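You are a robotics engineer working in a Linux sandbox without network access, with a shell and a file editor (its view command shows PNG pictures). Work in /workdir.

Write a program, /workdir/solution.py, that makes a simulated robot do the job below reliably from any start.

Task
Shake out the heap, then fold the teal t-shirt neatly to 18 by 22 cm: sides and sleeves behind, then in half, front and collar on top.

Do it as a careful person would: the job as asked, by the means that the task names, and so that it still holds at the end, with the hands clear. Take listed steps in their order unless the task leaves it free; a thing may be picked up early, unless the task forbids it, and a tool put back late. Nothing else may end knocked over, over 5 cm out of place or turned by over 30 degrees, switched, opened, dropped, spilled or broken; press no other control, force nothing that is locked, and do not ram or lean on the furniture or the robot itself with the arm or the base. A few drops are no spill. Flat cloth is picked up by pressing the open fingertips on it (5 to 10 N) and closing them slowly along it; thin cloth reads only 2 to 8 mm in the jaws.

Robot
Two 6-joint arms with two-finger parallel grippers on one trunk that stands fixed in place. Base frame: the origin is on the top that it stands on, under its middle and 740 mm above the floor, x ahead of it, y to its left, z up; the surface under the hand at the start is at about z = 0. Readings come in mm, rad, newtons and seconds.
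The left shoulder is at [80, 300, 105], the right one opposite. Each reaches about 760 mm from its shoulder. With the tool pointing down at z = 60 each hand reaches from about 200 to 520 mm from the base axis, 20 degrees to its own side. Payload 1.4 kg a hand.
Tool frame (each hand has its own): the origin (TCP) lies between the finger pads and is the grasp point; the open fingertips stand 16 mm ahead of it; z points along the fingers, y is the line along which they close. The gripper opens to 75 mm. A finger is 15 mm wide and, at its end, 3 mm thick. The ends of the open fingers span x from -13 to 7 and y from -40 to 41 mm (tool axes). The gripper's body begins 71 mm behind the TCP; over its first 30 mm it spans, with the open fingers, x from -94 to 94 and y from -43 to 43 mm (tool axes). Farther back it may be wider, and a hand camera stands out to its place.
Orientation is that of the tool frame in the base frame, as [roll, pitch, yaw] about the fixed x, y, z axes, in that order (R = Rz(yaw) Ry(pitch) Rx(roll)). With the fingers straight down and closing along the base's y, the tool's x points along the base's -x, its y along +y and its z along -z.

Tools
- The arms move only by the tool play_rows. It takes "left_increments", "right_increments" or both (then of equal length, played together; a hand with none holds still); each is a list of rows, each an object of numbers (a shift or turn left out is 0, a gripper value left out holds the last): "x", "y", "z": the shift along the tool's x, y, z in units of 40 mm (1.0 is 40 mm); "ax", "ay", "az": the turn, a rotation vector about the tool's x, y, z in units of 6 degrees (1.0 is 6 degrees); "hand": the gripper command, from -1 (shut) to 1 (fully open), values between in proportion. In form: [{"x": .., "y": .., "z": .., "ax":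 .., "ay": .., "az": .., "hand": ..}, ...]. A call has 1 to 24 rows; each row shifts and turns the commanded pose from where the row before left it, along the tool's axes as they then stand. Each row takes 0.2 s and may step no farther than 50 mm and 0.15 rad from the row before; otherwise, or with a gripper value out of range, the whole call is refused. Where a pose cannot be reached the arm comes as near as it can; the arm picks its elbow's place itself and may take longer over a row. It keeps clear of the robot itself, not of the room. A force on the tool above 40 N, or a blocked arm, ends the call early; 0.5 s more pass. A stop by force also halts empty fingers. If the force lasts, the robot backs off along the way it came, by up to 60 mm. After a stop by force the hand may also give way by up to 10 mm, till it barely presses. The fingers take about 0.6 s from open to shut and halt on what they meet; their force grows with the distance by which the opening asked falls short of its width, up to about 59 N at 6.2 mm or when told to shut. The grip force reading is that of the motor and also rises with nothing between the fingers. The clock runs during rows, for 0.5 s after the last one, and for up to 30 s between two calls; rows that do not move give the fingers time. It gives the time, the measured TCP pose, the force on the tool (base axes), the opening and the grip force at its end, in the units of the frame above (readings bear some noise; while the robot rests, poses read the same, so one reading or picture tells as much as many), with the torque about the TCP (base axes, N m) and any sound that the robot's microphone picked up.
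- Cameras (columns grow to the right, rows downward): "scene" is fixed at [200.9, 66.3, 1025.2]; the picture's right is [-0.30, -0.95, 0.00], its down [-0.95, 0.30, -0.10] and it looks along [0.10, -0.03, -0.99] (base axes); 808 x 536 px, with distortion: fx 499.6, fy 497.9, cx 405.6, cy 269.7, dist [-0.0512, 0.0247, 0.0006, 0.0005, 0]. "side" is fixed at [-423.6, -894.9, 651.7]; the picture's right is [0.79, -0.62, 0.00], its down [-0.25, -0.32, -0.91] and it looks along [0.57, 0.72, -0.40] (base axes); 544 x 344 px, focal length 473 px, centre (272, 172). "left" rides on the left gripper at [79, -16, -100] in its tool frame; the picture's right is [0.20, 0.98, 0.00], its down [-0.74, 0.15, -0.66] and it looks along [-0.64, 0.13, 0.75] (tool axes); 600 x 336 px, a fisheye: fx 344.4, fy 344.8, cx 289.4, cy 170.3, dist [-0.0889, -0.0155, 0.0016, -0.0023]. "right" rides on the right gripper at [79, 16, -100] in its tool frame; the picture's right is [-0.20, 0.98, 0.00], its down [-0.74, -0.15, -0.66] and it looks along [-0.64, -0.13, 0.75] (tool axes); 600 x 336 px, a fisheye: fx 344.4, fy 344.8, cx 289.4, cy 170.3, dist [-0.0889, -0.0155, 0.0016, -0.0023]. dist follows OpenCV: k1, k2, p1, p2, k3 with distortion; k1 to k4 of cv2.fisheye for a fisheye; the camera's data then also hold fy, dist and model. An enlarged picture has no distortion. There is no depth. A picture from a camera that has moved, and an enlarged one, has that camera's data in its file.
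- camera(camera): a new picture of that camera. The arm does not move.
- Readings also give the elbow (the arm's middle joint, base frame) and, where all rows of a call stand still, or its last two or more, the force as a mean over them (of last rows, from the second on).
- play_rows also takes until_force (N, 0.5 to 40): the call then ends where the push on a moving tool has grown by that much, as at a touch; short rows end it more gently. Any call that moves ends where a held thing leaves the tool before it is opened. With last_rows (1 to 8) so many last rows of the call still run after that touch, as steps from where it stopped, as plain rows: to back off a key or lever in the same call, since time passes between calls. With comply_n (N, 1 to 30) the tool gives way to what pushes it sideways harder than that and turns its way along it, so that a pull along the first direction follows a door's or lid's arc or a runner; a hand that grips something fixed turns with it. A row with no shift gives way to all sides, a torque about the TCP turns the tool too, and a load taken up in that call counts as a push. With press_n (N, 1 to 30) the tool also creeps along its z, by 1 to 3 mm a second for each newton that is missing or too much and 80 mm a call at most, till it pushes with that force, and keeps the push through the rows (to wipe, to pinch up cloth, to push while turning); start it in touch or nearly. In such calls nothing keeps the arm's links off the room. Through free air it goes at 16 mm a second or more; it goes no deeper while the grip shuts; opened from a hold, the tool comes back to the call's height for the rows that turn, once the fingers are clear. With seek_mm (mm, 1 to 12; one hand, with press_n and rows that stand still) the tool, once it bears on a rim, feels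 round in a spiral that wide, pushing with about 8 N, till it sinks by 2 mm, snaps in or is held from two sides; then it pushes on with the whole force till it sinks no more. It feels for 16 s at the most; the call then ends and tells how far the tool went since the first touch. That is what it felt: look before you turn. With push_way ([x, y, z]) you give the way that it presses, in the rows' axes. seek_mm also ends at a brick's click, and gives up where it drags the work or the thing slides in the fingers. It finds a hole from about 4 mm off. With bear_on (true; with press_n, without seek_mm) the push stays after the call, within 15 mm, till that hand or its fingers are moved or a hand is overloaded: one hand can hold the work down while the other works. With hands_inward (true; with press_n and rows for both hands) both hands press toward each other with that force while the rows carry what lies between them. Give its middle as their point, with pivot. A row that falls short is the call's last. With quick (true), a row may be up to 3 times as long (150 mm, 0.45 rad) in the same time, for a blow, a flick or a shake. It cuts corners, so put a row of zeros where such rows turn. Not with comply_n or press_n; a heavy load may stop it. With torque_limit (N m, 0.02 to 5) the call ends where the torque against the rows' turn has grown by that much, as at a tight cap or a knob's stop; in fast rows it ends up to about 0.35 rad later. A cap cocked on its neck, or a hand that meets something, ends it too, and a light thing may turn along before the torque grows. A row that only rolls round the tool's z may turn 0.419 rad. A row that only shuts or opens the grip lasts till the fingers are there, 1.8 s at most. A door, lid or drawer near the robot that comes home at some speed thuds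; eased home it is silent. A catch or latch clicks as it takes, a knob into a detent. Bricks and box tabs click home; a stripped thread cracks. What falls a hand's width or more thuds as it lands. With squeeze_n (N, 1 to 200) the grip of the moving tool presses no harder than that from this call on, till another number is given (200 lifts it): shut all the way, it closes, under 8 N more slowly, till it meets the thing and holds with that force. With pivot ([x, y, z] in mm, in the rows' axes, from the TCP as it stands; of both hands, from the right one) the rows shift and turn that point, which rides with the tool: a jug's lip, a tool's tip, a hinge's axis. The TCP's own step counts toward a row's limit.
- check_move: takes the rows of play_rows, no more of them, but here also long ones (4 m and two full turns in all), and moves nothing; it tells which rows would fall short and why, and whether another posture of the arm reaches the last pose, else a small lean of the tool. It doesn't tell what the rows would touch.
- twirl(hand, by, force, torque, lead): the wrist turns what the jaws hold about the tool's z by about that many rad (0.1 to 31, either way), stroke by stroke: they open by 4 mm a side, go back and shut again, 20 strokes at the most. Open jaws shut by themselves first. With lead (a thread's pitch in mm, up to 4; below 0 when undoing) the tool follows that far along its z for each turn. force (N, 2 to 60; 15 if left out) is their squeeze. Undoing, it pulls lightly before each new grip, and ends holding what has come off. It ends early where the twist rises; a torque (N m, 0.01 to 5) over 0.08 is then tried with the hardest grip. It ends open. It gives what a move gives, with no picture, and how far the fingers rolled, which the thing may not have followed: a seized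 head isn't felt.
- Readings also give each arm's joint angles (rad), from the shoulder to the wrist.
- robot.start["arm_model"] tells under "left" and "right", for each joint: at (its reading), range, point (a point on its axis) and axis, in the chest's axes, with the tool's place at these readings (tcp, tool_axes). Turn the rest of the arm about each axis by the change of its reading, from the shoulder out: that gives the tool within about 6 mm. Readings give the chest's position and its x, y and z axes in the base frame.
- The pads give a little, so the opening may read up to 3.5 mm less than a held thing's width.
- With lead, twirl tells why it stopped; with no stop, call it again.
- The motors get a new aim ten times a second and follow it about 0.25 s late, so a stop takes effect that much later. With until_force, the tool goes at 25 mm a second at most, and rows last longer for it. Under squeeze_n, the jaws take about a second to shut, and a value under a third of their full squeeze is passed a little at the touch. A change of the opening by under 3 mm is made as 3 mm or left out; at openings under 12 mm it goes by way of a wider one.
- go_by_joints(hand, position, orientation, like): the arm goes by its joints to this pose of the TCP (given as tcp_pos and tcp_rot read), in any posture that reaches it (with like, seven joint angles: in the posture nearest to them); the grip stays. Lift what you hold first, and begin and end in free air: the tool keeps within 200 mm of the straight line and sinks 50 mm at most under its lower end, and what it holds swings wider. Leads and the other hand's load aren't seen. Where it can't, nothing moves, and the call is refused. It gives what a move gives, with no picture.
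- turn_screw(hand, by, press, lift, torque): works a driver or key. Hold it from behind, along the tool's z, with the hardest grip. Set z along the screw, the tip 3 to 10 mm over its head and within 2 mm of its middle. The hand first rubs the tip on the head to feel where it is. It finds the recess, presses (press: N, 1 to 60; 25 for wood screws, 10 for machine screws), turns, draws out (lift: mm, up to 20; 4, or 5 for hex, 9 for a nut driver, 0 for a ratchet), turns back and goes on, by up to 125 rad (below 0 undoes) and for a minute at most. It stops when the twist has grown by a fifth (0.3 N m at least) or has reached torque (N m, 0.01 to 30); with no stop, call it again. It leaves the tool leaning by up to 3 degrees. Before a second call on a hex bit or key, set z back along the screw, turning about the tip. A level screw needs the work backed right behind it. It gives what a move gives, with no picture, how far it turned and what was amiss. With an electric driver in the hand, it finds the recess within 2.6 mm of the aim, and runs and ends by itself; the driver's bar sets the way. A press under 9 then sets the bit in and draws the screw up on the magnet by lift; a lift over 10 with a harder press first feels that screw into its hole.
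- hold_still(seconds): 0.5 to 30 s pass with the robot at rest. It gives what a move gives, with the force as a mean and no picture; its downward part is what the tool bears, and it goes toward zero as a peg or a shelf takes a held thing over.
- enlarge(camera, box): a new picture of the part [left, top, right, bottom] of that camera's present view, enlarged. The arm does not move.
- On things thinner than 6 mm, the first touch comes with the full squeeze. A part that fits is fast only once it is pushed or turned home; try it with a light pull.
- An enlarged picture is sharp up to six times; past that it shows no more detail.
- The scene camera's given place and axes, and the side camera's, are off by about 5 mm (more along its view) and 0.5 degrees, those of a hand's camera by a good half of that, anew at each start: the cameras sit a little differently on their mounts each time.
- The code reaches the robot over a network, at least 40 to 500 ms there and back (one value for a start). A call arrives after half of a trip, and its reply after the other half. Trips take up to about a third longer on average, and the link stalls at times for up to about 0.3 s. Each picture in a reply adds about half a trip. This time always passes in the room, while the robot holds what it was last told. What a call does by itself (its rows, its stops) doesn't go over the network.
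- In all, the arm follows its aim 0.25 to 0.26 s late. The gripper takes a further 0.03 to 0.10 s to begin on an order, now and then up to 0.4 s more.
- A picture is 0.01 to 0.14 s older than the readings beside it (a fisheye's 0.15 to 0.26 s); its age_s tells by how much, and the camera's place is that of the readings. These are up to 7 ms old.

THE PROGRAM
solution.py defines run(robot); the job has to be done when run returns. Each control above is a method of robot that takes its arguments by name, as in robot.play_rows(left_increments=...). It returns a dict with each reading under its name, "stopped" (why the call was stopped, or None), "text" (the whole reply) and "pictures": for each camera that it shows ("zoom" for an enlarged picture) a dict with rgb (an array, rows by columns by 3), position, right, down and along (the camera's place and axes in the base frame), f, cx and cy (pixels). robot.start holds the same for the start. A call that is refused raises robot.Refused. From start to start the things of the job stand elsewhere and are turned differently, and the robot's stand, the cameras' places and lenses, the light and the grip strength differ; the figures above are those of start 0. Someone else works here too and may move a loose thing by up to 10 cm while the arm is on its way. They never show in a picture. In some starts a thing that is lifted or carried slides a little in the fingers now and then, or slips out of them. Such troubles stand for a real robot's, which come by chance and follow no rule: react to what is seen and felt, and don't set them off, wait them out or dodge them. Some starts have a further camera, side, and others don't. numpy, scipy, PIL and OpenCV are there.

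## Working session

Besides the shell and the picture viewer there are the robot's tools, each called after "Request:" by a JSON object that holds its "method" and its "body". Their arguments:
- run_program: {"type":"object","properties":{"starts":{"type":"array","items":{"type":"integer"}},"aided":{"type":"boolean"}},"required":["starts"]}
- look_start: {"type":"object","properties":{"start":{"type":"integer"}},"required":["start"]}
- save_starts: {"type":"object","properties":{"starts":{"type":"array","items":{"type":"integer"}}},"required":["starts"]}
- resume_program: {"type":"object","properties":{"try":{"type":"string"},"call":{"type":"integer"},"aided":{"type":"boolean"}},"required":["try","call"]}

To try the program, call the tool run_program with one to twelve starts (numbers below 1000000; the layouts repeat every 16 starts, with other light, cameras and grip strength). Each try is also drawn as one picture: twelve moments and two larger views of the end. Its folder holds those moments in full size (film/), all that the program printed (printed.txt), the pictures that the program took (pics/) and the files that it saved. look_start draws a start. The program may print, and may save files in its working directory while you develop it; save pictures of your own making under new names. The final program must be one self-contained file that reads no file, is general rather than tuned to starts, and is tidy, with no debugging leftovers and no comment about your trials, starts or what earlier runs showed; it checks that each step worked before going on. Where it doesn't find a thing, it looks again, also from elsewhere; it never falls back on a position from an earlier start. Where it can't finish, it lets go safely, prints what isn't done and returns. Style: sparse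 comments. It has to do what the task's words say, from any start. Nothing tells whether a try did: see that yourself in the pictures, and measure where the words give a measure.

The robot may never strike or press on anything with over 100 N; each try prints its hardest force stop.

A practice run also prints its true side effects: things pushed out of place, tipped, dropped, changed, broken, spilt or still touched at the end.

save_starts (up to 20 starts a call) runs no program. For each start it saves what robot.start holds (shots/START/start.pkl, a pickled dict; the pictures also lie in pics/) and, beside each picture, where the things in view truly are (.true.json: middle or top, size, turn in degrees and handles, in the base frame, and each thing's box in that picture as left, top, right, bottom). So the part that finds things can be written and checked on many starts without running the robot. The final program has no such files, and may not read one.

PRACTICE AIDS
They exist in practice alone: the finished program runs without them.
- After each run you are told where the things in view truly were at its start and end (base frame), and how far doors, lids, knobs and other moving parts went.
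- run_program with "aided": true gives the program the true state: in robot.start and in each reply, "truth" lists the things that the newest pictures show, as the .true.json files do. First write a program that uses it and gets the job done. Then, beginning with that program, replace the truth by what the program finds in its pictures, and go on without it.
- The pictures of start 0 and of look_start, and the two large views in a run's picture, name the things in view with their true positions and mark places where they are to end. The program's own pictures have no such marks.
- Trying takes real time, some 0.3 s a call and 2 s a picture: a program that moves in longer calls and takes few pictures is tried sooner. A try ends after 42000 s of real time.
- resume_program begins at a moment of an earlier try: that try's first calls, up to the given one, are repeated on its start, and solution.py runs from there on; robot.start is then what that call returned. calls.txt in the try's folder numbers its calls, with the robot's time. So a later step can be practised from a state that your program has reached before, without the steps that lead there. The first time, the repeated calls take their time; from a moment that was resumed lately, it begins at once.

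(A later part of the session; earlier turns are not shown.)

```bash
cd /workdir; cat dev/part2.py; cat dev/hook.py; cat dev/exp.py; cat dev/seq.sh
```

```text
# ---------------------------------------------------------------- the job

class Job:
    def __init__(self, robot):
        self.robot = robot
        self.overhead = Overhead(robot.start["pictures"]["scene"])
        self.edge = self.overhead.table_edge
        self.open_edge = self.edge < 480  # an edge that the hands overhang at rest has no wall behind it
        self.arms = Arms(robot, 620 if self.open_edge else self.edge)
        self.shunned = self.stale = self.half_width = None
        self.by_hem = self.hem_seen = self.regripped = self.face_up = False
        self.latest, self.hem_tries = "left", 0

    def look(self):
        return View(self.overhead, self.robot.camera(camera="scene")["pictures"]["scene"], self.arms)

    def survey(self):
        """A view with the hands out of the way, and elsewhere if the shirt is not seen then."""
        arms = self.arms
        if any(np.linalg.norm(arms.aim[side].tip - arms.parked(side).tip) > 20 for side in SIDES):
            self.let_go(*SIDES)
        arms.reset_aim(SIDES)
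        view = self.look()
        if len(view.points) < 12000:
            arms.move(arms.pair(380, 200, 300))
            view = max(view, self.look(), key=lambda seen: len(seen.points))
        if len(view.points) < 4000:
            raise Setback("the shirt is not to be seen")
        return view

    def opening(self, sides, gap=60, poses=None):
        return {side: (poses or self.arms.aim)[side]._replace(gap=gap) for side in sides}

    def raised(self, poses, by, **pace):
        return dict({side: self.arms.like(side, tip + by * UP, axes, gap) for side, (tip, axes, gap) in poses.items()}, **pace)

    def retreat(self, sides):
        """Steps that take open hands up from the cloth and park them."""
        arms = self.arms
        rise = {side: arms.like(side, at(arms.aim[side].tip, max(arms.aim[side].tip[2], 110))) for side in sides}
        return dict(rise, pace=50), {side: arms.parked(side, 75) for side in sides}

    def let_go(self, *sides):
        arms = self.arms
        try:
            arms.move(self.opening(sides), *self.retreat(sides))
        except Setback:
            # Hands that are in each other's way, or up against something, first back off toward their own bases.
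            for side in sides:
                tip, axes, _ = arms.pose(side)
                with suppress(Setback):
                    arms.move({side: Pose(tip + [-15, 45 * SIGN[side], 50], axes, 60), "pace": 25})
            arms.move(*self.retreat(sides))
        arms.reset_aim(sides)

    def grip_for(self, targets, gap):
        """Pinching poses for targets of place and closing heading; None if one is out of reach."""
        arms, grip = self.arms, {}
        poses = {side: arms.free(side, at(targets[side][0], 0), tilt=0.3) if side in targets else arms.pose(side)
                 for side in SIDES}
        for side, (place, closing) in targets.items():
            axes = pinch_axes(side, place, closing, arms.wall, posture(OTHER[side], *poses[OTHER[side]][:2])[1])
            if axes is None or not 105 < place[0] < self.edge - 12:
                return None
            poses[side] = grip[side] = Pose(at(place, 0), axes, gap)
        return grip

    def pinch(self, targets, gap, seen=None):
        grip = self.grip_for(targets, gap)
        if not grip:
            raise Setback("the place to pinch is out of reach")
        self.grasp(grip, {side: heading(closing - np.pi / 2) for side, (_, closing) in targets.items()}, seen)

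    def grasp(self, grip, inward, seen=None, over=85):
        """Pinches the cloth; a hand that misses tries again farther inward. seen is checked again on arrival."""
        arms = self.arms
        arms.move(self.raised(grip, over))
        if seen is not None and self.look().differs(seen):
            raise Setback("the shirt has been moved")
        poses = {side: pose._replace(tip=pose.tip + arms.swivel_lag(side)) for side, pose in grip.items()}
        steps, empty = [], list(grip)
        for lean in (0.09, 0.06, 0):
            arms.move(*steps, self.raised(poses, 22, pace=50), self.raised(poses, -7, rows=2))
            landed = {side: arms.tip(side) for side in empty}
            pressed = {side: self.pressing(side) for side in empty}
            arms.move(pressed, self.opening(empty, 0, pressed))
            # A very thin hold is at the cloth's rim and will do only as a last resort.
            empty = [side for side in empty if not arms.holds(side, 1.15 if lean else 0.3)]
            if not empty:
                return
            steps = [self.raised(self.opening(grip, 0), 40), {"rows": 1}]
            for side, (tip, axes, gap) in poses.items():
                if side in empty:
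                    # The hand has slid toward the finger that bore the load; the other one is lowered.
                    slid = np.sign((arms.tip(side) - landed[side]) @ axes[:, 1])
                    poses[side] = Pose(tip + at(5 * inward[side], 0), axes @ spin([-slid * lean, 0, 0]), gap)
                else:
                    poses[side] = Pose(at(tip, 10), axes)
        arms.move(*steps)
        raise Setback(f"the {empty[0]} hand caught no cloth")

    def pressing(self, side):
        """The pose in which the fingertips, now on the cloth or nearly, press with about 7 N."""
        aim, sunk, push = self.arms.aim[side], -self.arms.lag(side)[2], self.arms.state[side + "_force"][2]
        return aim._replace(tip=aim.tip - UP * max(0, 8 - sunk, min(2 * (7 - push), 19 - sunk)))

    def shake(self, top):
        low = {side: pose._replace(tip=pose.tip - 110 * UP) for side, pose in top.items()}
        return [dict(low, rows=1), dict(top, rows=1)] * 2 + [{"rows": 1}]

    # ---- shaking out

    def shake_out(self):
        """Goes from hold to hold until the shirt lies flat, face down, its hem toward the robot."""
        self.by_hem, self.hem_tries, in_a_row = False, 0, 0
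        while self.arms.state["clock"] < LAST_SHAKE and in_a_row < 6:
            holding = [side for side in SIDES if self.arms.holds(side)]
            try:
                if not holding:
                    self.take_hold()
                elif len(holding) == 1:
                    self.take_tail(holding[0])
                elif not self.by_hem:
                    self.spread()
                elif self.lay_by_hem():
                    return
                in_a_row = 0
            except Setback as trouble:
                print("setback:", trouble)
                self.by_hem, in_a_row = False, in_a_row + 1
                empty = [side for side in SIDES if not self.arms.holds(side)]
                if empty and in_a_row < 3:
                    self.let_go(*empty)
                else:
                    self.give_up_hold()
        raise Setback("the shirt could not be spread out")

    def take_hold(self):
        view = self.survey()
        corners, fit = view.square_end()
        needed, self.hem_seen = 0.78 if self.hem_seen else 0.86, False
        if fit > needed and self.hem_tries < 3 and self.grip_for(self.hem_targets(view, corners), 40):
            return self.take_hem(view, corners)
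        self.hem_tries = 0
        for lobe in view.lobes(self.shunned):
            for side in SIDES:
                if self.grip_for({side: lobe}, 50):
                    self.stale = side  # a hold on the heap takes in too much cloth to be kept
                    return self.pinch({side: lobe}, 50, view)
        raise Setback("no corner of the shirt is within reach")

    def take_hem(self, view, corners):
        try:
            self.pinch(self.hem_targets(view, corners), 40, view)
            self.by_hem = self.half_span() > 112
        except Setback:
            self.hem_tries += 1
            self.hem_seen = True
            self.let_go(*SIDES)
            raise

    @staticmethod
    def hem_targets(view, corners):
        across = unit(corners["left"] - corners["right"])
        outward = {side: unit([-across[1], across[0]] + SIGN[side] * across) for side in SIDES}
        return {side: (view.extreme(corners[side], 50, way) - 22 * way, angle(-way) + np.pi / 2)
                for side, way in outward.items()}

    def take_tail(self, side):
        """Hangs the shirt from one hand, draws it out on the table and pinches its far end."""
        arms, sign = self.arms, SIGN[side]
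        # If the same hand takes the far end, the shirt comes to lie the other way up.
        taker, self.face_up = side if self.face_up else OTHER[side], False
        x, y, z = arms.aim[side].tip

        def to(*tip, **pace):
            return {side: arms.free(side, tip), **pace}

        top = to(260, -200 * sign, 540)
        arms.move(to(max(x, 200), 0.8 * y, max(z, 170)), to(260, -40 * sign, 380), top, *self.shake(top),
                  {"rows": 1}, holding=[side])
        arms.move(to(260, -200 * sign, 480, pace=60), to(270, 60 * sign, 270, pace=60),
                  to(280, 310 * sign, 95, pace=60), holding=[side])
        self.regripped, self.shunned = False, None
        view = self.look()
        tail = view.tail(arms.tip(side)) if len(view.points) else None
        if tail is None or not self.grip_for({taker: tail}, 40):
            arms.move(to(280, 100 * sign, 50))
            self.shunned = arms.tip(side)
            return self.let_go(side)
        if taker == side:
            self.let_go(side)
        self.pinch({taker: tail}, 40)
        self.latest, stale, self.stale = taker, self.stale, None
        if taker != side and (side == stale or self.half_span() < 175):
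            self.let_go(side)

    def lift(self, x, half, z):
        arms = self.arms
        rise = {side: arms.free(side, [max(tip[0], 230), tip[1], max(tip[2], 130)])
                for side, (tip, _, _) in arms.aim.items()}
        return rise, arms.pair(max(x, 300), half - 15, 280), arms.pair(x, half, z)

    def half_span(self):
        return np.linalg.norm(self.arms.tip("left") - self.arms.tip("right")) / 2

    def spread(self):
        """Shakes the shirt between both hands, lays it down and takes a better hold."""
        arms = self.arms
        half = min(self.half_span() + 8, 215)
        arms.move(*self.lift(245, half, 470), holding=SIDES)
        while arms.lag("left")[1] - arms.lag("right")[1] < 15 and half < 245:
            half += 16
            arms.move(arms.pair(245, half, 470), holding=SIDES)
        half = self.half_span() - 10
        end = min(arms.wall - 65, self.edge + 24, 470)
        top = arms.pair(245, half, 470)
        arms.move(top, *self.shake(top), arms.pair(max(210, half - 10), half, 398, rows=2),
                  arms.pair(min(295, end - 165), half, 215, pace=50), arms.pair(end, half, 60, pace=50), holding=SIDES)
        view, hands = self.look(), (arms.tip(self.latest), arms.tip(OTHER[self.latest]))
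        if self.open_edge:  # nothing is let go beyond it
            arms.move(arms.pair(end - 25, half, 80, pace=35), arms.pair(self.edge - 55, half, 70, pace=35), holding=SIDES)
        if view.square_end()[1] > 0.82:
            self.hem_seen = True
            self.let_go(*SIDES)
        elif half < 155 and len(view.points) > 100000 and not self.hem_tries:
            self.by_hem = True
        elif len(view.points) > 42000 and not self.regripped:
            self.regrip(view, hands)
        else:
            # The new hold is given up, and then the old one too.
            self.stale = OTHER[self.latest]
            self.let_go(self.latest)

    def regrip(self, view, hands):
        """The hand nearer to the corner that hangs between the hands takes that corner instead."""
        arms = self.arms
        place, _ = next(view.hanging_corners(*hands))
        side = "left" if place[1] > 0 else "right"
        for last in (False, True):
            arms.move(self.opening([side]), {side: arms.free(side, [400, 300 * SIGN[side], 170])})
            view = self.look()
            if len(view.points) < 15000:
                raise Setback("too little of the shirt lies on the table")
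            target = min(view.hanging_corners(*hands), key=lambda corner: np.linalg.norm(corner[0] - place))
            try:
                self.pinch({side: target}, 30)
                self.latest, self.regripped = side, True
                return
            except Setback:
                if last:
                    raise

    def lay_by_hem(self):
        """Shakes the shirt by its hem and lays it down collar first; tells whether it then lies right."""
        arms = self.arms
        half = max(self.half_span() + 6, 130)
        far = min(arms.wall - 24, 535)
        near = 84 if self.open_edge else max(far - 437, 84)
        top = arms.pair(330, half, 490)
        arms.move(*self.lift(330, half, 490), *self.shake(top), holding=SIDES)

        def end(x, z, **pace):
            return dict({side: arms.like(side, [x, half * SIGN[side], z], mirrored_axes(side, -50, 4, 0))
                         for side in SIDES}, **pace)

        arms.move(arms.pair(far - 30, half, 470, rows=4), arms.pair(far, half, 450, rows=2), arms.pair(far, half, 410, rows=2),
                  arms.pair(far - 40, half, 370, pace=35), arms.pair(300, half, 200, pace=45), end(near + 55, 40, pace=45),
                  end(near, 10, pace=30), end(near, -2), holding=SIDES)
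        self.by_hem, self.face_up = False, self.look().print_area > 1200
        if self.face_up:
            arms.move(*self.lift(300, half, 300), holding=SIDES)
            self.let_go("left")
            return False
        arms.move(self.opening(SIDES, 38), end(near + 10, 60, pace=40), arms.pair(230, 220, 120), self.retreat(SIDES)[1])
        self.hem_tries += 1
        return self.lies_flat(self.survey())

    def lies_flat(self, view):
        frame = Frame(view)
        out = np.concatenate([frame.side(view, side, 220)[1] for side in SIDES])
        half, self.half_width = np.median(out), frame.half_width
        shoulders = min(frame.reach(view, side, frame.length - 125) for side in SIDES)
        return (frame.length > SHIRT_LENGTH - 25 and half > 140 and np.percentile(abs(out - half), 90) < 14
                and shoulders > half - 15 and abs(frame.across[0]) < 0.2 and view.print_area < 800)

    # ---- folding

    def inspect(self, folded):
        """A view of the shirt and its axes. Creases that lie badly call for a new beginning, while there is time."""
        view = self.survey()
        frame = Frame(view, folded, self.half_width)
        for side in folded:
            out = frame.side(view, side, frame.crease_length)[1]
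            leeway = 22 if len(folded) == 1 else 14  # the second crease can still make up for the first
            astray = len(out) < 20 or np.percentile(abs(out - 84), 80) > leeway
            if astray and self.arms.state["clock"] < LAST_BEGINNING:
                raise Setback(f"the {side} side is not folded straight")
        return view, frame

    def choose(self, folds, steps):
        """The first way of folding that the arms can reach."""
        for fold in folds:
            if self.arms.reaches(*steps(fold)):
                return fold
        raise Setback("the fold is out of reach")

    def try_grasp(self, grip, inward, view):
        try:
            self.grasp(grip, inward, view, 60)
            return True
        except Setback as trouble:
            print("setback:", trouble)
            self.let_go(*SIDES)
            return False

    def fold_sides(self):
        self.fold_side("left", ())
        self.fold_side("right", ("left",))

    def fold_side(self, side, folded):
        for _ in range(2):
            view, frame = self.inspect(folded)
            plans = [SideFold(self.arms, view, frame, side, stance) for stance in SideFold.POSTURES]
            fold = self.choose(sorted(plans, key=lambda plan: plan.cramped),
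                               lambda plan: [self.raised(plan.grip, 60), plan.grip, self.opening(SIDES, 0, plan.grip),
                                             *plan.carry(), *plan.leave()])
            if self.try_grasp(fold.grip, dict.fromkeys(SIDES, -SIGN[side] * frame.across), view):
                fold.station = {hand: frame.local(self.arms.aim[hand].tip[:2])[0] for hand in SIDES}
                self.arms.move(*fold.carry(), holding=SIDES)
                return self.arms.move(*fold.draw_in(self.look()), *fold.leave(), self.retreat(SIDES)[1])
        raise Setback(f"the {side} edge could not be picked up")

    def take_strip(self, grip_in):
        """Pinches the strip as seen afresh; gives its axes and the length of cloth between the hem and each hand."""
        for _ in range(2):
            view = self.survey()
            frame = Frame(view, SIDES)
            inward = {side: -0.6 * (frame.along + SIGN[side] * frame.across) for side in SIDES}
            grip = grip_in(self.arms, view, frame)
            if self.try_grasp(grip, inward, view):
                pleated = SHIRT_LENGTH - frame.length
                return frame, {side: frame.local(pose.tip[:2])[0] + pleated for side, pose in grip.items()}
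        raise Setback("the folded strip could not be picked up")

    def withdraw(self, steps):
        """Lets go step by step. One that is cut short does no harm: the next view tells how the cloth lies."""
        for step in [*steps, self.arms.pair(230, 220, 120)]:
            with suppress(Setback):
                self.arms.move(step)

    def bring_collar_up(self):
        """Draws a collar that hangs over the table's edge onto the table."""
        frame, stations = self.take_strip(HalfFold.at_waist)
        way = frame.origin[0] + SHIRT_LENGTH + 28 - self.edge
        fold = self.choose((HalfFold(self.arms, frame, stations, posture) for posture in HalfFold.POSTURES),
                           lambda plan: plan.pleat(way) + plan.leave(0))
        self.arms.move(*fold.pleat(way), holding=SIDES)
        self.withdraw(fold.leave(0))

    def tuck_in(self, side):
        view = self.survey()
        frame = Frame(view, SIDES)
        tuck = Tuck(self.arms, view, frame, side)
        if (tuck.needed and self.arms.reaches(self.raised(tuck.grip, 60), tuck.grip, *tuck.steps())
                and self.try_grasp(tuck.grip, {side: -SIGN[side] * frame.across}, view)):
            self.arms.move(*tuck.steps(), self.retreat([side])[1])

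    def fold_in_half(self):
        arms = self.arms
        if self.inspect(SIDES)[0].overhangs:
            self.bring_collar_up()
        for side in SIDES:
            self.tuck_in(side)
        frame, stations = self.take_strip(HalfFold.at_shoulders)
        # The strip is drawn straight and its hem clear of the camera post's foot.
        way = max(0, min(100 + SHIRT_LENGTH - frame.origin[0] - frame.length,
                         arms.wall - 62 - max(arms.tip(side)[0] for side in SIDES)))
        drawn = {side: arms.like(side, at(arms.tip(side)[:2] + way * frame.along, 18)) for side in SIDES}
        arms.move(dict(drawn, pace=14), self.raised(drawn, 74, pace=20), holding=SIDES)
        frame = Frame(self.look(), SIDES)
        plans = (HalfFold(arms, frame, stations, posture, short) for short in (-10, 2, 14, 26) for posture in HalfFold.POSTURES)
        fold = self.choose(plans, lambda plan: plan.carry() + plan.leave())
        arms.move(*fold.carry(), holding=SIDES)
        self.withdraw(fold.leave())
        self.check_packet()

    def check_packet(self):
        view = self.survey()
        width, length = sorted(cv2.minAreaRect(np.float32(view.outline))[1])
        area, print_area = view.packet()
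        if max(abs(length - FOLDED_LENGTH), abs(width - FOLDED_WIDTH)) > 20 or area < 0.925 * width * length:
            raise Setback(f"it measures {width / 10:.1f} by {length / 10:.1f} cm, or is uneven")
        if print_area < 2200:
            raise Setback("its front is not on top")
        if np.hypot(*view.outline.T).min() < POST_FOOT + 5:
            raise Setback("it lies against the camera post")

    def give_up_hold(self):
        """Lowers whatever is held, lets go and parks the hands."""
        arms = self.arms
        held = [side for side in SIDES if arms.holds(side)]
        if held and self.open_edge:  # cloth that hangs over the edge would fall
            poses = [arms.pair(250, np.clip(self.half_span(), 110, 215), z) for z in (160, 520, 60)]
        else:
            poses = [{side: arms.like(side, np.minimum(arms.aim[side].tip, [self.edge - 75, np.inf, 60])) for side in SIDES}]
        if held:
            with suppress(Setback):
                arms.move(*({side: pair[side] for side in held} for pair in poses))
        with suppress(Setback):
            self.let_go(*SIDES)


def run(robot):
    job = Job(robot)
    stages = {"shaken out": job.shake_out, "folded at its sides": job.fold_sides, "folded in half": job.fold_in_half}
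    for _ in range(4):
        done = 0
        try:
            for stage in stages.values():
                stage()
                done += 1
            print("The shirt is shaken out and folded.")
            return
        except Setback as trouble:
            print("setback:", trouble)
            job.give_up_hold()
        if job.arms.state["clock"] > LAST_BEGINNING:
            break
    print(f"Not done: the shirt is not properly {', nor '.join(list(stages)[done:])}.")


# ================================================================ development only
import os, pickle, time, sys, traceback, builtins
START = int((re.findall(r'_start(\d+)', os.getcwd()) or [-1])[-1])
LOG = open('log.txt', 'w'); T0 = time.time(); COUNT = [0, 0]; LIMIT = [9999]
np.set_printoptions(precision=2, suppress=True, linewidth=200)
def print(*a): builtins.print(*a, file=LOG, flush=True)
class Timeout(Exception): pass
class Spy:
    def __init__(s, robot): s.r = robot; s.Refused = robot.Refused; s.start = s.last = robot.start if 'scene' in (robot.start.get('pictures') or {}) else {**robot.start, **robot.camera(camera='scene')}
    def __getattr__(s, name):
        def call(**kw):
            s.last = getattr(s.r, name)(**kw); COUNT[1] += 1; return s.last
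        return call
_move = Arms.move
def move(self, *steps, **kw):
    if self.state['clock'] > LIMIT[0]: raise Timeout()
    try: _move(self, *steps, **kw)
    finally:
        r = self.state
        odd = [l for l in r['text'].split('\n') if not l.startswith(('left_', 'right_', 'chest', 'clock', 'stops so')) and 'joints allow' not in l]
        if odd: print('   !', odd)
        print(f"#{COUNT[1]} [{r['clock']:.1f}|{time.time()-T0:.0f}] {sys._getframe(1).f_code.co_name}", ' | '.join(
            f"{k[0]} {np.round(self.tip(k)).astype(int)} e{np.round(-self.lag(k)).astype(int)} F{np.round(r[k+'_force']).astype(int)} o{r[k+'_opening']} f{r[k+'_finger_force']:.0f} t{np.degrees(np.arcsin(self.pose(k).axes[2,1])):.0f}" for k in SIDES if any(k in s for s in steps)))
Arms.move = move
_look = Job.look
def px(p): return tuple(int(v) for v in (np.asarray(p)[:2] - CORNER)[::-1])
def save(view): cv2.imwrite(view.name + '.jpg', view.im[::-1, ::-1, ::-1][60:, 160:880])
def look(self):
    view = _look(self); r = self.robot.last; p = r['pictures']['scene']; call = COUNT[1]
    f = sys._getframe(1); tag = f.f_code.co_name
    if tag == 'grasp': return view
    if tag == 'survey': tag = f.f_back.f_code.co_name
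    if tag == 'inspect': tag = f.f_back.f_back.f_code.co_name
    truth = ([t for t in r.get('truth') or [] if 'shirt' in t['name']] or [None])[0]
    rec = {'scene': p, 'truth': truth, 'read': {k: v for k, v in self.arms.state.items() if k != 'pictures'}}
    view.im = view.top.copy()
    if len(view.points) and ZOOM:
        uv = View.sample(self.overhead.lookup.transpose(2, 0, 1)[0], view.outline), View.sample(self.overhead.lookup.transpose(2, 0, 1)[1], view.outline)
        box = [max(uv[0].min() - 8, 0), max(uv[1].min() - 8, 0), min(uv[0].max() + 8, 807), min(uv[1].max() + 8, 535)]
        if tag.startswith(('check',)) and f.f_code.co_name == 'survey':
            rec['zoom'] = self.robot.enlarge(camera='scene', box=[int(v) for v in box])['pictures']['zoom']
    COUNT[0] += 1; view.name = f'v{COUNT[0]:02d}_{tag}'
    pickle.dump(rec, open(view.name + '.pkl', 'wb'))
    if 'zoom' in rec: cv2.imwrite('z' + view.name[1:] + '.jpg', rec['zoom']['rgb'][..., ::-1])
    print(f'#{call}   ', view.name, 'area', len(view.points), 'print', view.print_area, *(('open', truth['lies_open'], 'top', truth['top_z'], np.array(truth['own_corners'] + [truth['neck']]).astype(int).tolist()) if truth else ()))
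    if truth:
        for q in truth['own_corners'] + [truth['neck']]: cv2.circle(view.im, px(q), 4, (255, 0, 0), 1)
    self.shown = view; save(view)
    return view
Job.look = look
_grasp = Job.grasp
def grasp(self, poses, *a):
    for k, (tip, axes, gap) in poses.items():
        d = axes[:2, 1]; xy = tip[:2]
        cv2.line(self.shown.im, px(xy + gap / 2 * d), px(xy - gap / 2 * d), (255, 255, 0), 2)
        print('    pinch', k, xy, 'closing %.0f' % np.degrees(angle(d)), 'fingers', axes[:, 2])
    save(self.shown)
    return _grasp(self, poses, *a)
Job.grasp = grasp
_path = Arms.path
def path(self, steps):
    out = _path(self, steps); least = (999,)
    for i in range(len(next(iter(out.values())))):
        now = {k: out[k][i] if k in out else self.aim[k] for k in SIDES}
        a, b = (posture(k, *now[k][:2])[1] for k in SIDES)
        d = np.linalg.norm(a[:, None] - b, axis=2) - RADII[:, None] - RADII
        least = min(least, (round(d.min()), 'row', i, 'balls', *map(int, np.unravel_index(d.argmin(), d.shape))))
        for k in out:
            m = room(k, *now[k][:2], self.wall)
            if m < 0.0: print('    ? room', k, i, now[k].tip, round(m, 2))
    if least[0] < 15: print('    ? arms apart', least)
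    return out
Arms.path = path
def after(cls, name, report):
    real = getattr(cls, name)
    def patched(self, *a, **k):
        out = real(self, *a, **k); report(self, out, *a); return out
    setattr(cls, name, patched)
after(View, 'square_end', lambda s, out: print('fit', out[1], 0))
def frame_report(s, out, view, folded=(), *a):
    print('frame', s.origin, s.along, s.length)
    for k in folded or SIDES: print('   side', k, s.side(view, k, s.length - 20)[1][::4].round())
after(Frame, '__init__', frame_report)
after(Job, 'lies_flat', lambda s, out, *a: print('flat', out))
after(Job, 'choose', lambda s, f, *a: isinstance(f, SideFold) and print('   sidefold', f.lean, f.cramped, [(k, int(f.station[k]), int(v[0][0]), int(v[-1][0])) for k, v in f.arcs.items()]))
after(SideFold, 'draw_in', lambda s, out, view: print('   held crease', s.frame.side(view, s.side, 330)[1][::4].round(), 'from', s.frame.side(view, s.side, 330)[0][::4].round(), 'opp', (lambda a, b: (a[::4].round(), (np.interp(a, *s.opposite) - b)[::4].round()))(*s.frame.side(view, s.helper, 245)), 'line', [round(v) for v in s.line.values()], 'draw', bool(out), s.end))
after(HalfFold, '__init__', lambda s, out, *a: print("   halffold", a[3:], {k: np.round(v) for k, v in s.held.items()}))
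after(Arms, 'reaches', lambda s, out, *a: out or print('plan refused', s.robot.last['text'][:300]))
def packet_report(s, out):
    w, l = sorted(cv2.minAreaRect(np.float32(s.outline))[1]); print('folded', w, l, out[0] / w / l, out[1], np.hypot(*s.points.T).min())
after(View, 'packet', packet_report)
ZOOM = True
full_run = run
def run(robot):
    print('began', time.strftime('%H:%M:%S'), os.getcwd())
    try: experiment(Spy(robot))
    except Exception: print(traceback.format_exc())
after(Tuck, '__init__', lambda s, out, *a: print('   tuck', s.side, s.needed, round(s.station), s.arc[[0, -1]].round().tolist()))
def experiment(robot):
    global TRAVEL
    TRAVEL = 68 if (START // 16) % 2 else 88
    LIMIT[0] = 205
    full_run(robot)
#!/bin/sh
for d in "$@"; do echo -n "$(basename $d): "; grep -E "^#[0-9]+ +v[0-9]+_|^fit|setback|^folded|^flat|refused|Timeout$" $d/log.txt | awk '/^fit/{printf "(%.2f,%d) ",$2,$3; next} /setback/{sub(/setback: /,""); printf "[!%s] ",substr($0,1,42); next} /^folded/{printf "<%dx%d %.2f %d> ",$2,$3,$4,$5; next} /^flat/{printf "flat? "; next} /refused/{printf "x"; next} /Timeout/{printf "TIMEOUT"; next} {n=substr($2,2,2); sub(/v[0-9]+_/,"",$2); printf "%s%s:%d ",n,substr($2,1,1) substr($2,6,1),$4/1000}'; echo; done
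```

```bash
cd /workdir; sed -n 325,440p dev/part1.py
```

```text
    return cv2.getStructuringElement(cv2.MORPH_ELLIPSE, (2 * size + 1, 2 * size + 1))


def teal_in(image):
    red, green, _ = cv2.split(cv2.GaussianBlur(np.float32(image), (0, 0), 1.0))
    return np.uint8((green - red) / (green + red + 20) > 0.13)


def project(picture, points):
    rays = (points - picture["position"]) @ np.array([picture["right"], picture["down"], picture["along"]]).T
    x, y = rays[..., 0] / rays[..., 2], rays[..., 1] / rays[..., 2]
    k1, k2, p1, p2, k3 = picture.get("dist", np.zeros(5))
    r2 = x * x + y * y
    gain = 1 + r2 * (k1 + r2 * (k2 + r2 * k3))
    x, y = x * gain + 2 * p1 * x * y + p2 * (r2 + 2 * x * x), y * gain + p1 * (r2 + 2 * y * y) + 2 * p2 * x * y
    return np.dstack([picture["cx"] + picture["f"] * x,
                      picture["cy"] + picture.get("fy", picture["f"]) * y]).astype(np.float32)


class Overhead:
    """Turns the scene camera's pictures into top views, set right by the arms' base plates."""

    def __init__(self, picture):
        self.eye = np.array(picture["position"])
        self.set_up(picture, 0, 1)
        grey = self.top_view(picture).mean(axis=2, dtype=np.float32)
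        plates = [found for found in (self.find_plate(grey, SIGN[side]) for side in SIDES) if found]
        if plates:
            (true, seen), (true_2, seen_2) = plates[0], plates[-1]
            scale = (seen - seen_2) / (true - true_2) if len(plates) == 2 else 1
            self.set_up(picture, seen - true * scale, scale)
        self.table_edge = self.find_edge(self.top_view(picture))

    def set_up(self, picture, shift, scale):
        x, y = np.indices(VIEW_SHAPE) + CORNER[:, None, None]
        seen = (x + 1j * y) * scale + shift
        self.lookup = project(picture, np.dstack([seen.real, seen.imag, np.full(VIEW_SHAPE, CLOTH_HEIGHT)]))
        self.covered = ((self.lookup > 1) & (self.lookup < np.array(picture["rgb"].shape[1::-1]) - 2)).all(axis=2)

    def top_view(self, picture):
        return cv2.remap(picture["rgb"], self.lookup, None, cv2.INTER_CUBIC, borderMode=cv2.BORDER_REPLICATE)

    def find_plate(self, grey, sign, reach=28):
        """True and seen place of a base plate's inner end, as complex numbers."""
        x, y = np.mgrid[15:106, 188:237]
        plate = (abs(x - 60) <= 34) & (y >= 200) & (np.hypot(abs(x - 60) - 20, y - 210) > 3)
        pattern = cv2.GaussianBlur(np.float32(~plate), (0, 0), 1.2)[:, ::int(sign)]
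        row, column = int(15 - CORNER[0]) - reach, int(min(188 * sign, 236 * sign) - CORNER[1]) - reach
        window = np.s_[row:row + 91 + 2 * reach, column:column + 49 + 2 * reach]
        match = cv2.matchTemplate(grey[window], np.ascontiguousarray(pattern), cv2.TM_CCOEFF_NORMED)
        down, across = np.unravel_index(match.argmax(), match.shape)
        if match.max() < 0.8 or self.covered[window][down:down + 91, across:across + 49].mean() < 0.85:
            return None
        true = complex(60, 205 * sign)
        return true, true + complex(down - reach, across - reach)

    def find_edge(self, top):
        """The table's far edge: the nearest sharp line right across, or a change of hue just before it."""
        strip = np.s_[:, int(-170 - CORNER[1]):int(170 - CORNER[1])]
        shade = np.log(cv2.GaussianBlur(np.float32(top), (0, 0), 1.0)[strip] + 20)
        shade[cv2.dilate(teal_in(top), disc(4))[strip] > 0] = np.nan
        change = shade[6:] - shade[:-6]
        x = np.arange(len(change)) + 3 + CORNER[0]
        sharp = np.linalg.norm(np.nanmedian(change, axis=1), axis=1) > 0.19
        end = x[(x > 330) & (sharp | (self.covered[strip][3:-3].mean(axis=1) < 0.6))].min(initial=620)
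        tinted = abs(np.nanmedian(change @ [0, -1.15, 1], axis=1)) > 0.023
        return x[tinted & (x > end - 90) & (x < end - 9)].min(initial=end) + 3


class View:
    """The shirt's silhouette in a top view, and what the arms hide."""

    def __init__(self, overhead, picture, arms):
        self.top = overhead.top_view(picture)
        teal = self.teal = teal_in(self.top) * overhead.covered
        outlines = cv2.findContours(cv2.morphologyEx(teal, cv2.MORPH_OPEN, disc(2)),
                                    cv2.RETR_EXTERNAL, cv2.CHAIN_APPROX_NONE)[0]
        outlines = sorted((line for line in outlines if cv2.contourArea(line) > 1500), key=cv2.contourArea)
        self.cloth = cv2.drawContours(np.zeros_like(teal), outlines, -1, 1, cv2.FILLED)
        self.points = np.argwhere(self.cloth) + CORNER
        self.outline = np.vstack([np.zeros((0, 2))] + [line[:, 0, ::-1] for line in outlines]) + CORNER
        self.print_area = int((cv2.erode(self.cloth, disc(6)) > teal).sum())

        hidden = np.uint8(~overhead.covered)
        for side in SIDES:
            balls = np.vstack([arms.balls(side)[:8], shoulder(side)])
            gain = (overhead.eye[2] - CLOTH_HEIGHT) / (overhead.eye[2] - balls[:, 2])
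            pixels = (overhead.eye[:2] + (balls - overhead.eye)[:, :2] * gain[:, None] - CORNER)[:, ::-1]
            for a, b, size in ((0, 1, 22), (1, 2, 45), (2, 3, 40), (4, 4, 28), (3, 5, 38), (3, 6, 38),
                                 (6, 7, 40), (7, 7, 55), (7, 8, 42)):
                cv2.line(hidden, *(tuple(map(int, pixels[end])) for end in (a, b)), 1, int(2 * size * gain[b]))
        self.hidden = hidden > self.cloth
        self.in_view = self.sample(cv2.dilate(np.uint8(self.hidden), disc(5)), self.outline) == 0
        self.table_edge = overhead.table_edge
        self.overhangs = self.points[:, 0].max(initial=0) > self.table_edge - 8

    @staticmethod
    def sample(image, points):
        index = np.clip(np.round(points - CORNER).astype(int), 0, np.array(VIEW_SHAPE) - 1)
        return image[index[..., 0], index[..., 1]]

    def inward(self, place):
        return unit(self.points[np.hypot(*(self.points - place).T) < 45].mean(axis=0) - place)

    def corners(self, merit, depth):
        """Pinch places and closing headings at the outline's points of most merit, best first."""
        merit = merit - 1000.0 * ~self.in_view
        for _ in range(6):
            place = self.outline[merit.argmax()]
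            inward = self.inward(place)
            yield place + depth * inward, angle(inward) + np.pi / 2
            merit = np.where(np.hypot(*(self.outline - place).T) < 70, -np.inf, merit)

    def sharpness(self, scale=15):
        return 0.5 - self.sample(cv2.GaussianBlur(np.float32(self.cloth), (0, 0), scale), self.outline)
```

```bash
cd /workdir; sh dev/seq.sh runs/040_*; ls runs/040_start171 runs/040_start226; cat runs/040_start171/log.txt | tail -80 | cut -c1-260
```

```text
040_start155: 01th:25 (0.51,0) 02tt:61 03tt:48 04sd:78 (0.71,0) 05rp:79 06sd:94 (0.98,0) 07th:102 (0.98,0) 08ly:116 09ly:137 flat? 10fs:137 11fs:70 12fs:105 13fs:37 14fi:71 15ti:71 16ti:71 17ts:71 18fi:68 19c_:30 <188x220 0.96 6246> [!it lies against the camera post] 20th:30 (0.65,0) 21tt:34 TIMEOUT
040_start160: 01th:27 (0.51,0) 02tt:54 03tt:43 04sd:48 (0.67,0) 05rp:46 06sd:60 (0.72,0) 07tt:54 08tt:48 09sd:101 (0.76,0) 10rp:95 11sd:101 (0.95,0) 12th:102 (0.96,0) 13ly:101 14ly:134 flat? 15fs:134 16fs:64 17fs:102 18fs:40 19fi:68 20ti:68 21ti:68 22ts:68 TIMEOUT
040_start171: 01th:25 (0.54,0) 02tt:50 03tt:54 04sd:65 (0.65,0) 05rp:68 06sd:76 (1.00,0) 07th:81 (1.00,0) 08ly:118 09ly:135 flat? 10fs:135 11fs:55 12fs:102 13fs:32 14fi:65 15ti:65 16ti:65 17ts:65 [!the left hand caught no cloth] 18ts:65 [!the left hand caught no cloth] [!the folded strip could not be picked up] 19th:65 (0.57,0) TIMEOUT
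040_start226: 01th:24 (0.56,0) 02tt:43 03tt:52 04sd:71 (0.71,0) 05rp:48 06sd:75 (0.96,0) 07th:52 (0.89,0) 08ly:86 09ly:107 flat? 10fs:107 [!the right hand caught no cloth] 11fs:103 12fs:54 13fs:83 14fs:31 15fi:57 16ts:57 17ti:55 18ti:53 19ts:53 [!the left shoulder is not to be seen] 20th:53 (0.62,0) TIMEOUT
040_start242: 01th:26 (0.58,0) 02tt:45 03tt:42 04sd:71 (0.72,0) 05rp:49 06sd:80 (0.95,0) 07th:63 (0.94,0) 08ly:80 09ly:105 flat? 10fs:104 11fs:56 12fs:83 13fs:36 14fi:58 15ts:58 16ti:52 17ti:52 18ts:52 [!the left shoulder is not to be seen] 19th:52 (0.63,0) 20tt:46 TIMEOUT
040_start258: 01th:26 (0.57,0) 02tt:53 03tt:49 04sd:79 (0.76,0) 05rp:56 06sd:76 (0.97,0) 07th:59 (0.93,0) 08ly:94 09ly:105 flat? 10fs:105 11fs:43 12fs:73 [!the left side is not folded straight] 13th:73 (0.73,0) 14tt:47 15tt:43 16sd:77 (0.97,0) 17th:65 (0.96,0) 18ly:98 19tt:59 TIMEOUT
040_start274: 01th:26 (0.58,0) 02tt:43 03tt:55 04sd:79 (0.78,0) 05rp:60 06sd:83 (0.99,0) 07th:60 (0.96,0) 08ly:86 09ly:108 flat? 10fs:108 11fs:54 12fs:85 13fs:37 14fi:64 15ts:64 16ti:58 17ti:55 TIMEOUT
040_start290: 01th:26 (0.58,0) 02tt:42 03tt:50 04th:44 (0.71,0) 05tt:37 06tt:48 07sd:77 (0.75,0) 08rp:55 09sd:87 (0.83,0) 10th:75 (0.84,0) 11ly:85 12tt:73 13tt:49 14sd:79 (0.75,0) 15rp:61 16sd:75 TIMEOUT
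runs/040_start171:
calls.txt
film
film.png
log.txt
pics
printed.txt
solution.py
v01_take_hold.jpg
v01_take_hold.pkl
v02_take_tail.jpg
v02_take_tail.pkl
v03_take_tail.jpg
v03_take_tail.pkl
v04_spread.jpg
v04_spread.pkl
v05_regrip.jpg
v05_regrip.pkl
v06_spread.jpg
v06_spread.pkl
v07_take_hold.jpg
v07_take_hold.pkl
v08_lay_by_hem.jpg
v08_lay_by_hem.pkl
v09_lay_by_hem.jpg
v09_lay_by_hem.pkl
v10_fold_side.jpg
v10_fold_side.pkl
v11_fold_side.jpg
v11_fold_side.pkl
v12_fold_side.jpg
v12_fold_side.pkl
v13_fold_side.jpg
v13_fold_side.pkl
v14_fold_in_half.jpg
v14_fold_in_half.pkl
v15_tuck_in.jpg
v15_tuck_in.pkl
v16_tuck_in.jpg
v16_tuck_in.pkl
v17_take_strip.jpg
v17_take_strip.pkl
v18_take_strip.jpg
v18_take_strip.pkl
v19_take_hold.jpg
v19_take_hold.pkl

runs/040_start226:
calls.txt
film
film.png
log.txt
pics
printed.txt
solution.py
v01_take_hold.jpg
v01_take_hold.pkl
v02_take_tail.jpg
v02_take_tail.pkl
v03_take_tail.jpg
v03_take_tail.pkl
v04_spread.jpg
v04_spread.pkl
v05_regrip.jpg
v05_regrip.pkl
v06_spread.jpg
v06_spread.pkl
v07_take_hold.jpg
v07_take_hold.pkl
v08_lay_by_hem.jpg
v08_lay_by_hem.pkl
v09_lay_by_hem.jpg
v09_lay_by_hem.pkl
v10_fold_side.jpg
v10_fold_side.pkl
v11_fold_side.jpg
v11_fold_side.pkl
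v12_fold_side.jpg
v12_fold_side.pkl
v13_fold_side.jpg
v13_fold_side.pkl
v14_fold_side.jpg
v14_fold_side.pkl
v15_fold_in_half.jpg
v15_fold_in_half.pkl
v16_take_strip.jpg
v16_take_strip.pkl
v17_tuck_in.jpg
v17_tuck_in.pkl
v18_tuck_in.jpg
v18_tuck_in.pkl
v19_take_strip.jpg
v19_take_strip.pkl
v20_take_hold.jpg
v20_take_hold.pkl
   held crease [62. 66. 68. 73. 76. 76. 10.] from [ 22. 109. 135. 159. 183. 203. 256.] opp (array([ 28., 184., 208., 228.]), array([54., 10.,  9.,  9.])) line [90, 82] draw False {'right': array([25.21, 25.  ]), 'left': array([40.38, 28.  ])}
#66 [147.5|3072] fold_side l [291 408 165] e[ 1 -2  0] F[-2 -2 -2] o75.0 f0 t-0 | r [ 290 -411  165] e[ 0 -1  0] F[-1  0  0] o74.6 f0 t-1
#67    v14_fold_in_half area 65792 print 0 open 0.46 top 44.0 [[62, -41, 24], [65, 32, 14], [391, 22, 15], [361, -20, 9], [479, -3, 2]]
frame [61.19 25.  ] [ 0.99 -0.1 ] 424.3603221161999
   side left [68. 71. 73. 75. 76. 77. 78. 79. 80. 81. 83. 83. 85. 87. 88. 87.]
   side right [75. 73. 73. 70. 72. 74. 78. 76. 74. 80. 83. 84. 86. 87. 86. 84.]
#68    v15_tuck_in area 65797 print 0 open 0.46 top 44.0 [[62, -41, 24], [65, 32, 14], [391, 22, 15], [361, -20, 9], [479, -3, 2]]
frame [61.15 25.12] [ 0.99 -0.1 ] 424.40318693755125
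   side left [68. 71. 73. 75. 76. 77. 78. 79. 80. 81. 83. 84. 85. 87. 87. 87.]
   side right [75. 73. 72. 71. 72. 75. 78. 77. 74. 80. 83. 84. 86. 87. 86. 84.]
   tuck left False 369 [[71.0, 18.0], [-0.0, 26.0]]
#69    v16_tuck_in area 65786 print 0 open 0.46 top 44.0 [[62, -41, 24], [65, 32, 14], [391, 22, 15], [361, -20, 9], [479, -3, 2]]
frame [61.15 25.16] [ 0.99 -0.1 ] 424.50337056660015
   side left [68. 71. 73. 76. 76. 77. 78. 79. 80. 81. 83. 84. 85. 87. 87. 87.]
   side right [75. 73. 72. 71. 72. 74. 78. 77. 74. 80. 83. 84. 86. 87. 86. 84.]
   tuck right False 332 [[70.0, 18.0], [-2.0, 26.0]]
#70    v17_take_strip area 65785 print 0 open 0.46 top 44.0 [[62, -41, 24], [65, 32, 14], [391, 22, 15], [361, -20, 9], [479, -3, 2]]
frame [61.13 25.08] [ 0.99 -0.1 ] 424.53353946373994
   side left [68. 71. 73. 75. 76. 77. 78. 79. 80. 81. 83. 84. 85. 87. 87. 87.]
   side right [75. 73. 72. 71. 72. 74. 78. 77. 74. 80. 83. 84. 86. 87. 86. 84.]
    pinch left [474.35  56.99] closing 45 fingers [ 0.4  -0.4  -0.83]
    pinch right [452.88 -71.47] closing 123 fingers [ 0.47  0.3  -0.83]
#71 [152.6|3087] grasp l [473  59  62] e[-1  2  2] F[-3  1 -1] o36.1 f0 t0 | r [450 -76  62] e[-3 -4  2] F[-3 -1  0] o35.4 f0 t0
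#73 [154.8|3105] grasp l [486  47  22] e[12 -9 29] F[0 1 7] o36.1 f0 t0 | r [457 -69   3] e[ 5  1 10] F[0 1 2] o35.4 f0 t0
#74 [157.1|3163] grasp l [486  42  23] e[ 12 -14  30] F[0 0 7] o0.0 f44 t-0 | r [462 -64   1] e[10  6 17] F[-2  1  4] o2.9 f56 t0
#75 [159.1|3229] grasp l [458  41  19] e[-12 -12  26] F[-5  0 13] o35.4 f0 t-7 | r [455 -68  12] e[3 2 9] F[ 0 -1  2] o2.9 f57 t0
#76 [160.6|3281] grasp l [471  49  18] e[ 0 -5 25] F[-4  3  8] o0.0 f39 t-5
#77 [162.6|3329] grasp l [470  50  19] e[ 2 -1 26] F[-2  2 12] o35.9 f0 t-1 | r [454 -69  11] e[2 1 8] F[1 1 1] o2.9 f57 t0
#78 [164.1|3367] grasp l [480  55  19] e[13  5 26] F[-1  2  8] o0.0 f44 t1
#79 [165.4|3401] grasp l [465  55  25] e[-2  4 -8] F[-2  0 -1] o0.0 f44 t-1 | r [450 -71  34] e[-2 -1 -9] F[ 0  0 -2] o2.9 f56 t0
setback: the left hand caught no cloth
#80 [168.6|3439] let_go l [289 408 164] e[-1 -2 -1] F[-2 -1 -2] o74.6 f0 t-0 | r [ 290 -408  165] e[0 2 0] F[-2  1 -2] o75.0 f0 t-0
#81    v18_take_strip area 65364 print 0 open 0.46 top 43.0 [[75, -35, 25], [78, 37, 14], [402, 13, 16], [371, -30, 8], [487, -24, 2]]
frame [75.2  35.85] [ 0.99 -0.17] 423.80782395066046
   side left [65. 68. 72. 75. 77. 79. 81. 82. 84. 85. 86. 86. 87. 85. 77. 81.]
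   side right [79. 77. 74. 71. 70. 73. 77. 77. 74. 81. 84. 87. 89. 91. 91. 86.]
    pinch left [482.61  43.14] closing 41 fingers [ 0.4  -0.44 -0.81]
    pinch right [452.8  -83.67] closing 119 fingers [ 0.49  0.27 -0.83]
#82 [171.7|3446] grasp l [482  47  62] e[-1  4  2] F[-4  2 -1] o35.6 f0 t1 | r [448 -84  61] e[-4 -1  1] F[-3 -1 -1] o36.1 f0 t0
#84 [174.0|3464] grasp l [494  34  23] e[13 -7 30] F[ 0  1 10] o35.4 f0 t2 | r [458 -81   3] e[ 4  4 10] F[1 1 2] o36.1 f0 t0
#85 [176.1|3510] grasp l [491  29  23] e[ 10 -12  30] F[-1  0  7] o0.0 f44 t1 | r [463 -78   2] e[ 9  8 18] F[-1  0  3] o2.4 f58 t0
#86 [178.0|3559] grasp l [475  36  21] e[-3 -2 28] F[-5  3 13] o35.6 f0 t-3 | r [455 -83  12] e[1 3 9] F[-1  1  1] o2.4 f56 t0
#87 [179.7|3605] grasp l [487  40  21] e[ 9  2 28] F[-2  4  9] o0.0 f44 t-1
#88 [181.8|3658] grasp l [473  36  19] e[-1  1 26] F[-4  3 12] o35.9 f0 t-1 | r [454 -82  11] e[1 3 8] F[0 1 2] o2.4 f57 t0
#89 [183.3|3694] grasp l [483  38  19] e[ 9  2 26] F[-2  3  8] o0.0 f44 t1
#90 [184.7|3724] grasp l [474  42  25] e[-1  6 -8] F[-2  3 -1] o0.0 f44 t-0 | r [450 -85  34] e[-3  0 -9] F[0 1 0] o2.4 f57 t0
setback: the left hand caught no cloth
#91 [188.0|3767] let_go l [288 408 165] e[-2 -2  0] F[-3 -1 -3] o74.8 f0 t-0 | r [ 291 -410  166] e[1 0 1] F[ 0  0 -1] o74.8 f0 t-0
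setback: the folded strip could not be picked up
#92 [190.0|3771] let_go l [288 409 165] e[-2 -1  0] F[-1 -1 -1] o74.8 f0 t-0 | r [ 290 -410  166] e[0 0 1] F[-2  1 -1] o74.8 f0 t-0
#93    v19_take_hold area 65331 print 0 open 0.46 top 43.0 [[81, -28, 25], [87, 43, 14], [408, 4, 16], [380, -37, 8], [492, -39, 2]]
fit 0.5734693 0
    pinch left [ 440.55 -107.98] closing 30 fingers [ 0.23 -0.41 -0.88]
#94 [193.7|3780] grasp l [ 444 -108   87] e[3 0 2] F[-5  6 -3] o49.9 f0 t0
#96 [196.1|3801] grasp l [ 448 -116   22] e[ 9 -7 29] F[ 3 -1 10] o49.9 f0 t1
#97 [202.2|3952] grasp l [ 444 -121   23] e[  5 -11  30] F[0 0 7] o4.4 f20 t-0
#98 [207.0|4037] take_tail l [ 261 -194  545] e[1 6 5] F[-1  2 -3] o4.2 f19 t0
Traceback (most recent call last):
  File "solution.py", line 1236, in run
    try: experiment(Spy(robot))
         ~~~~~~~~~~^^^^^^^^^^^^
  File "solution.py", line 1243, in experiment
    full_run(robot)
    ~~~~~~~~^^^^^^^
  File "solution.py", line 1129, in run
    stage()
    ~~~~~^^
  File "solution.py", line 830, in shake_out
    self.take_tail(holding[0])
    ~~~~~~~~~~~~~~^^^^^^^^^^^^
  File "solution.py", line 890, in take_tail
    arms.move(to(260, -200 * sign, 480, pace=60), to(270, 60 * sign, 270, pace=60),
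    ~~~~~~~~~^^^^^^^^^^^^^^^^^^^^^^^^^^^^^^^^^^^^^^^^^^^^^^^^^^^^^^^^^^^^^^^^^^^^^^
  File "solution.py", line 1156, in move
    if self.state['clock'] > LIMIT[0]: raise Timeout()
                                       ^^^^^^^^^^^^^^^
<run_path>.Timeout
```

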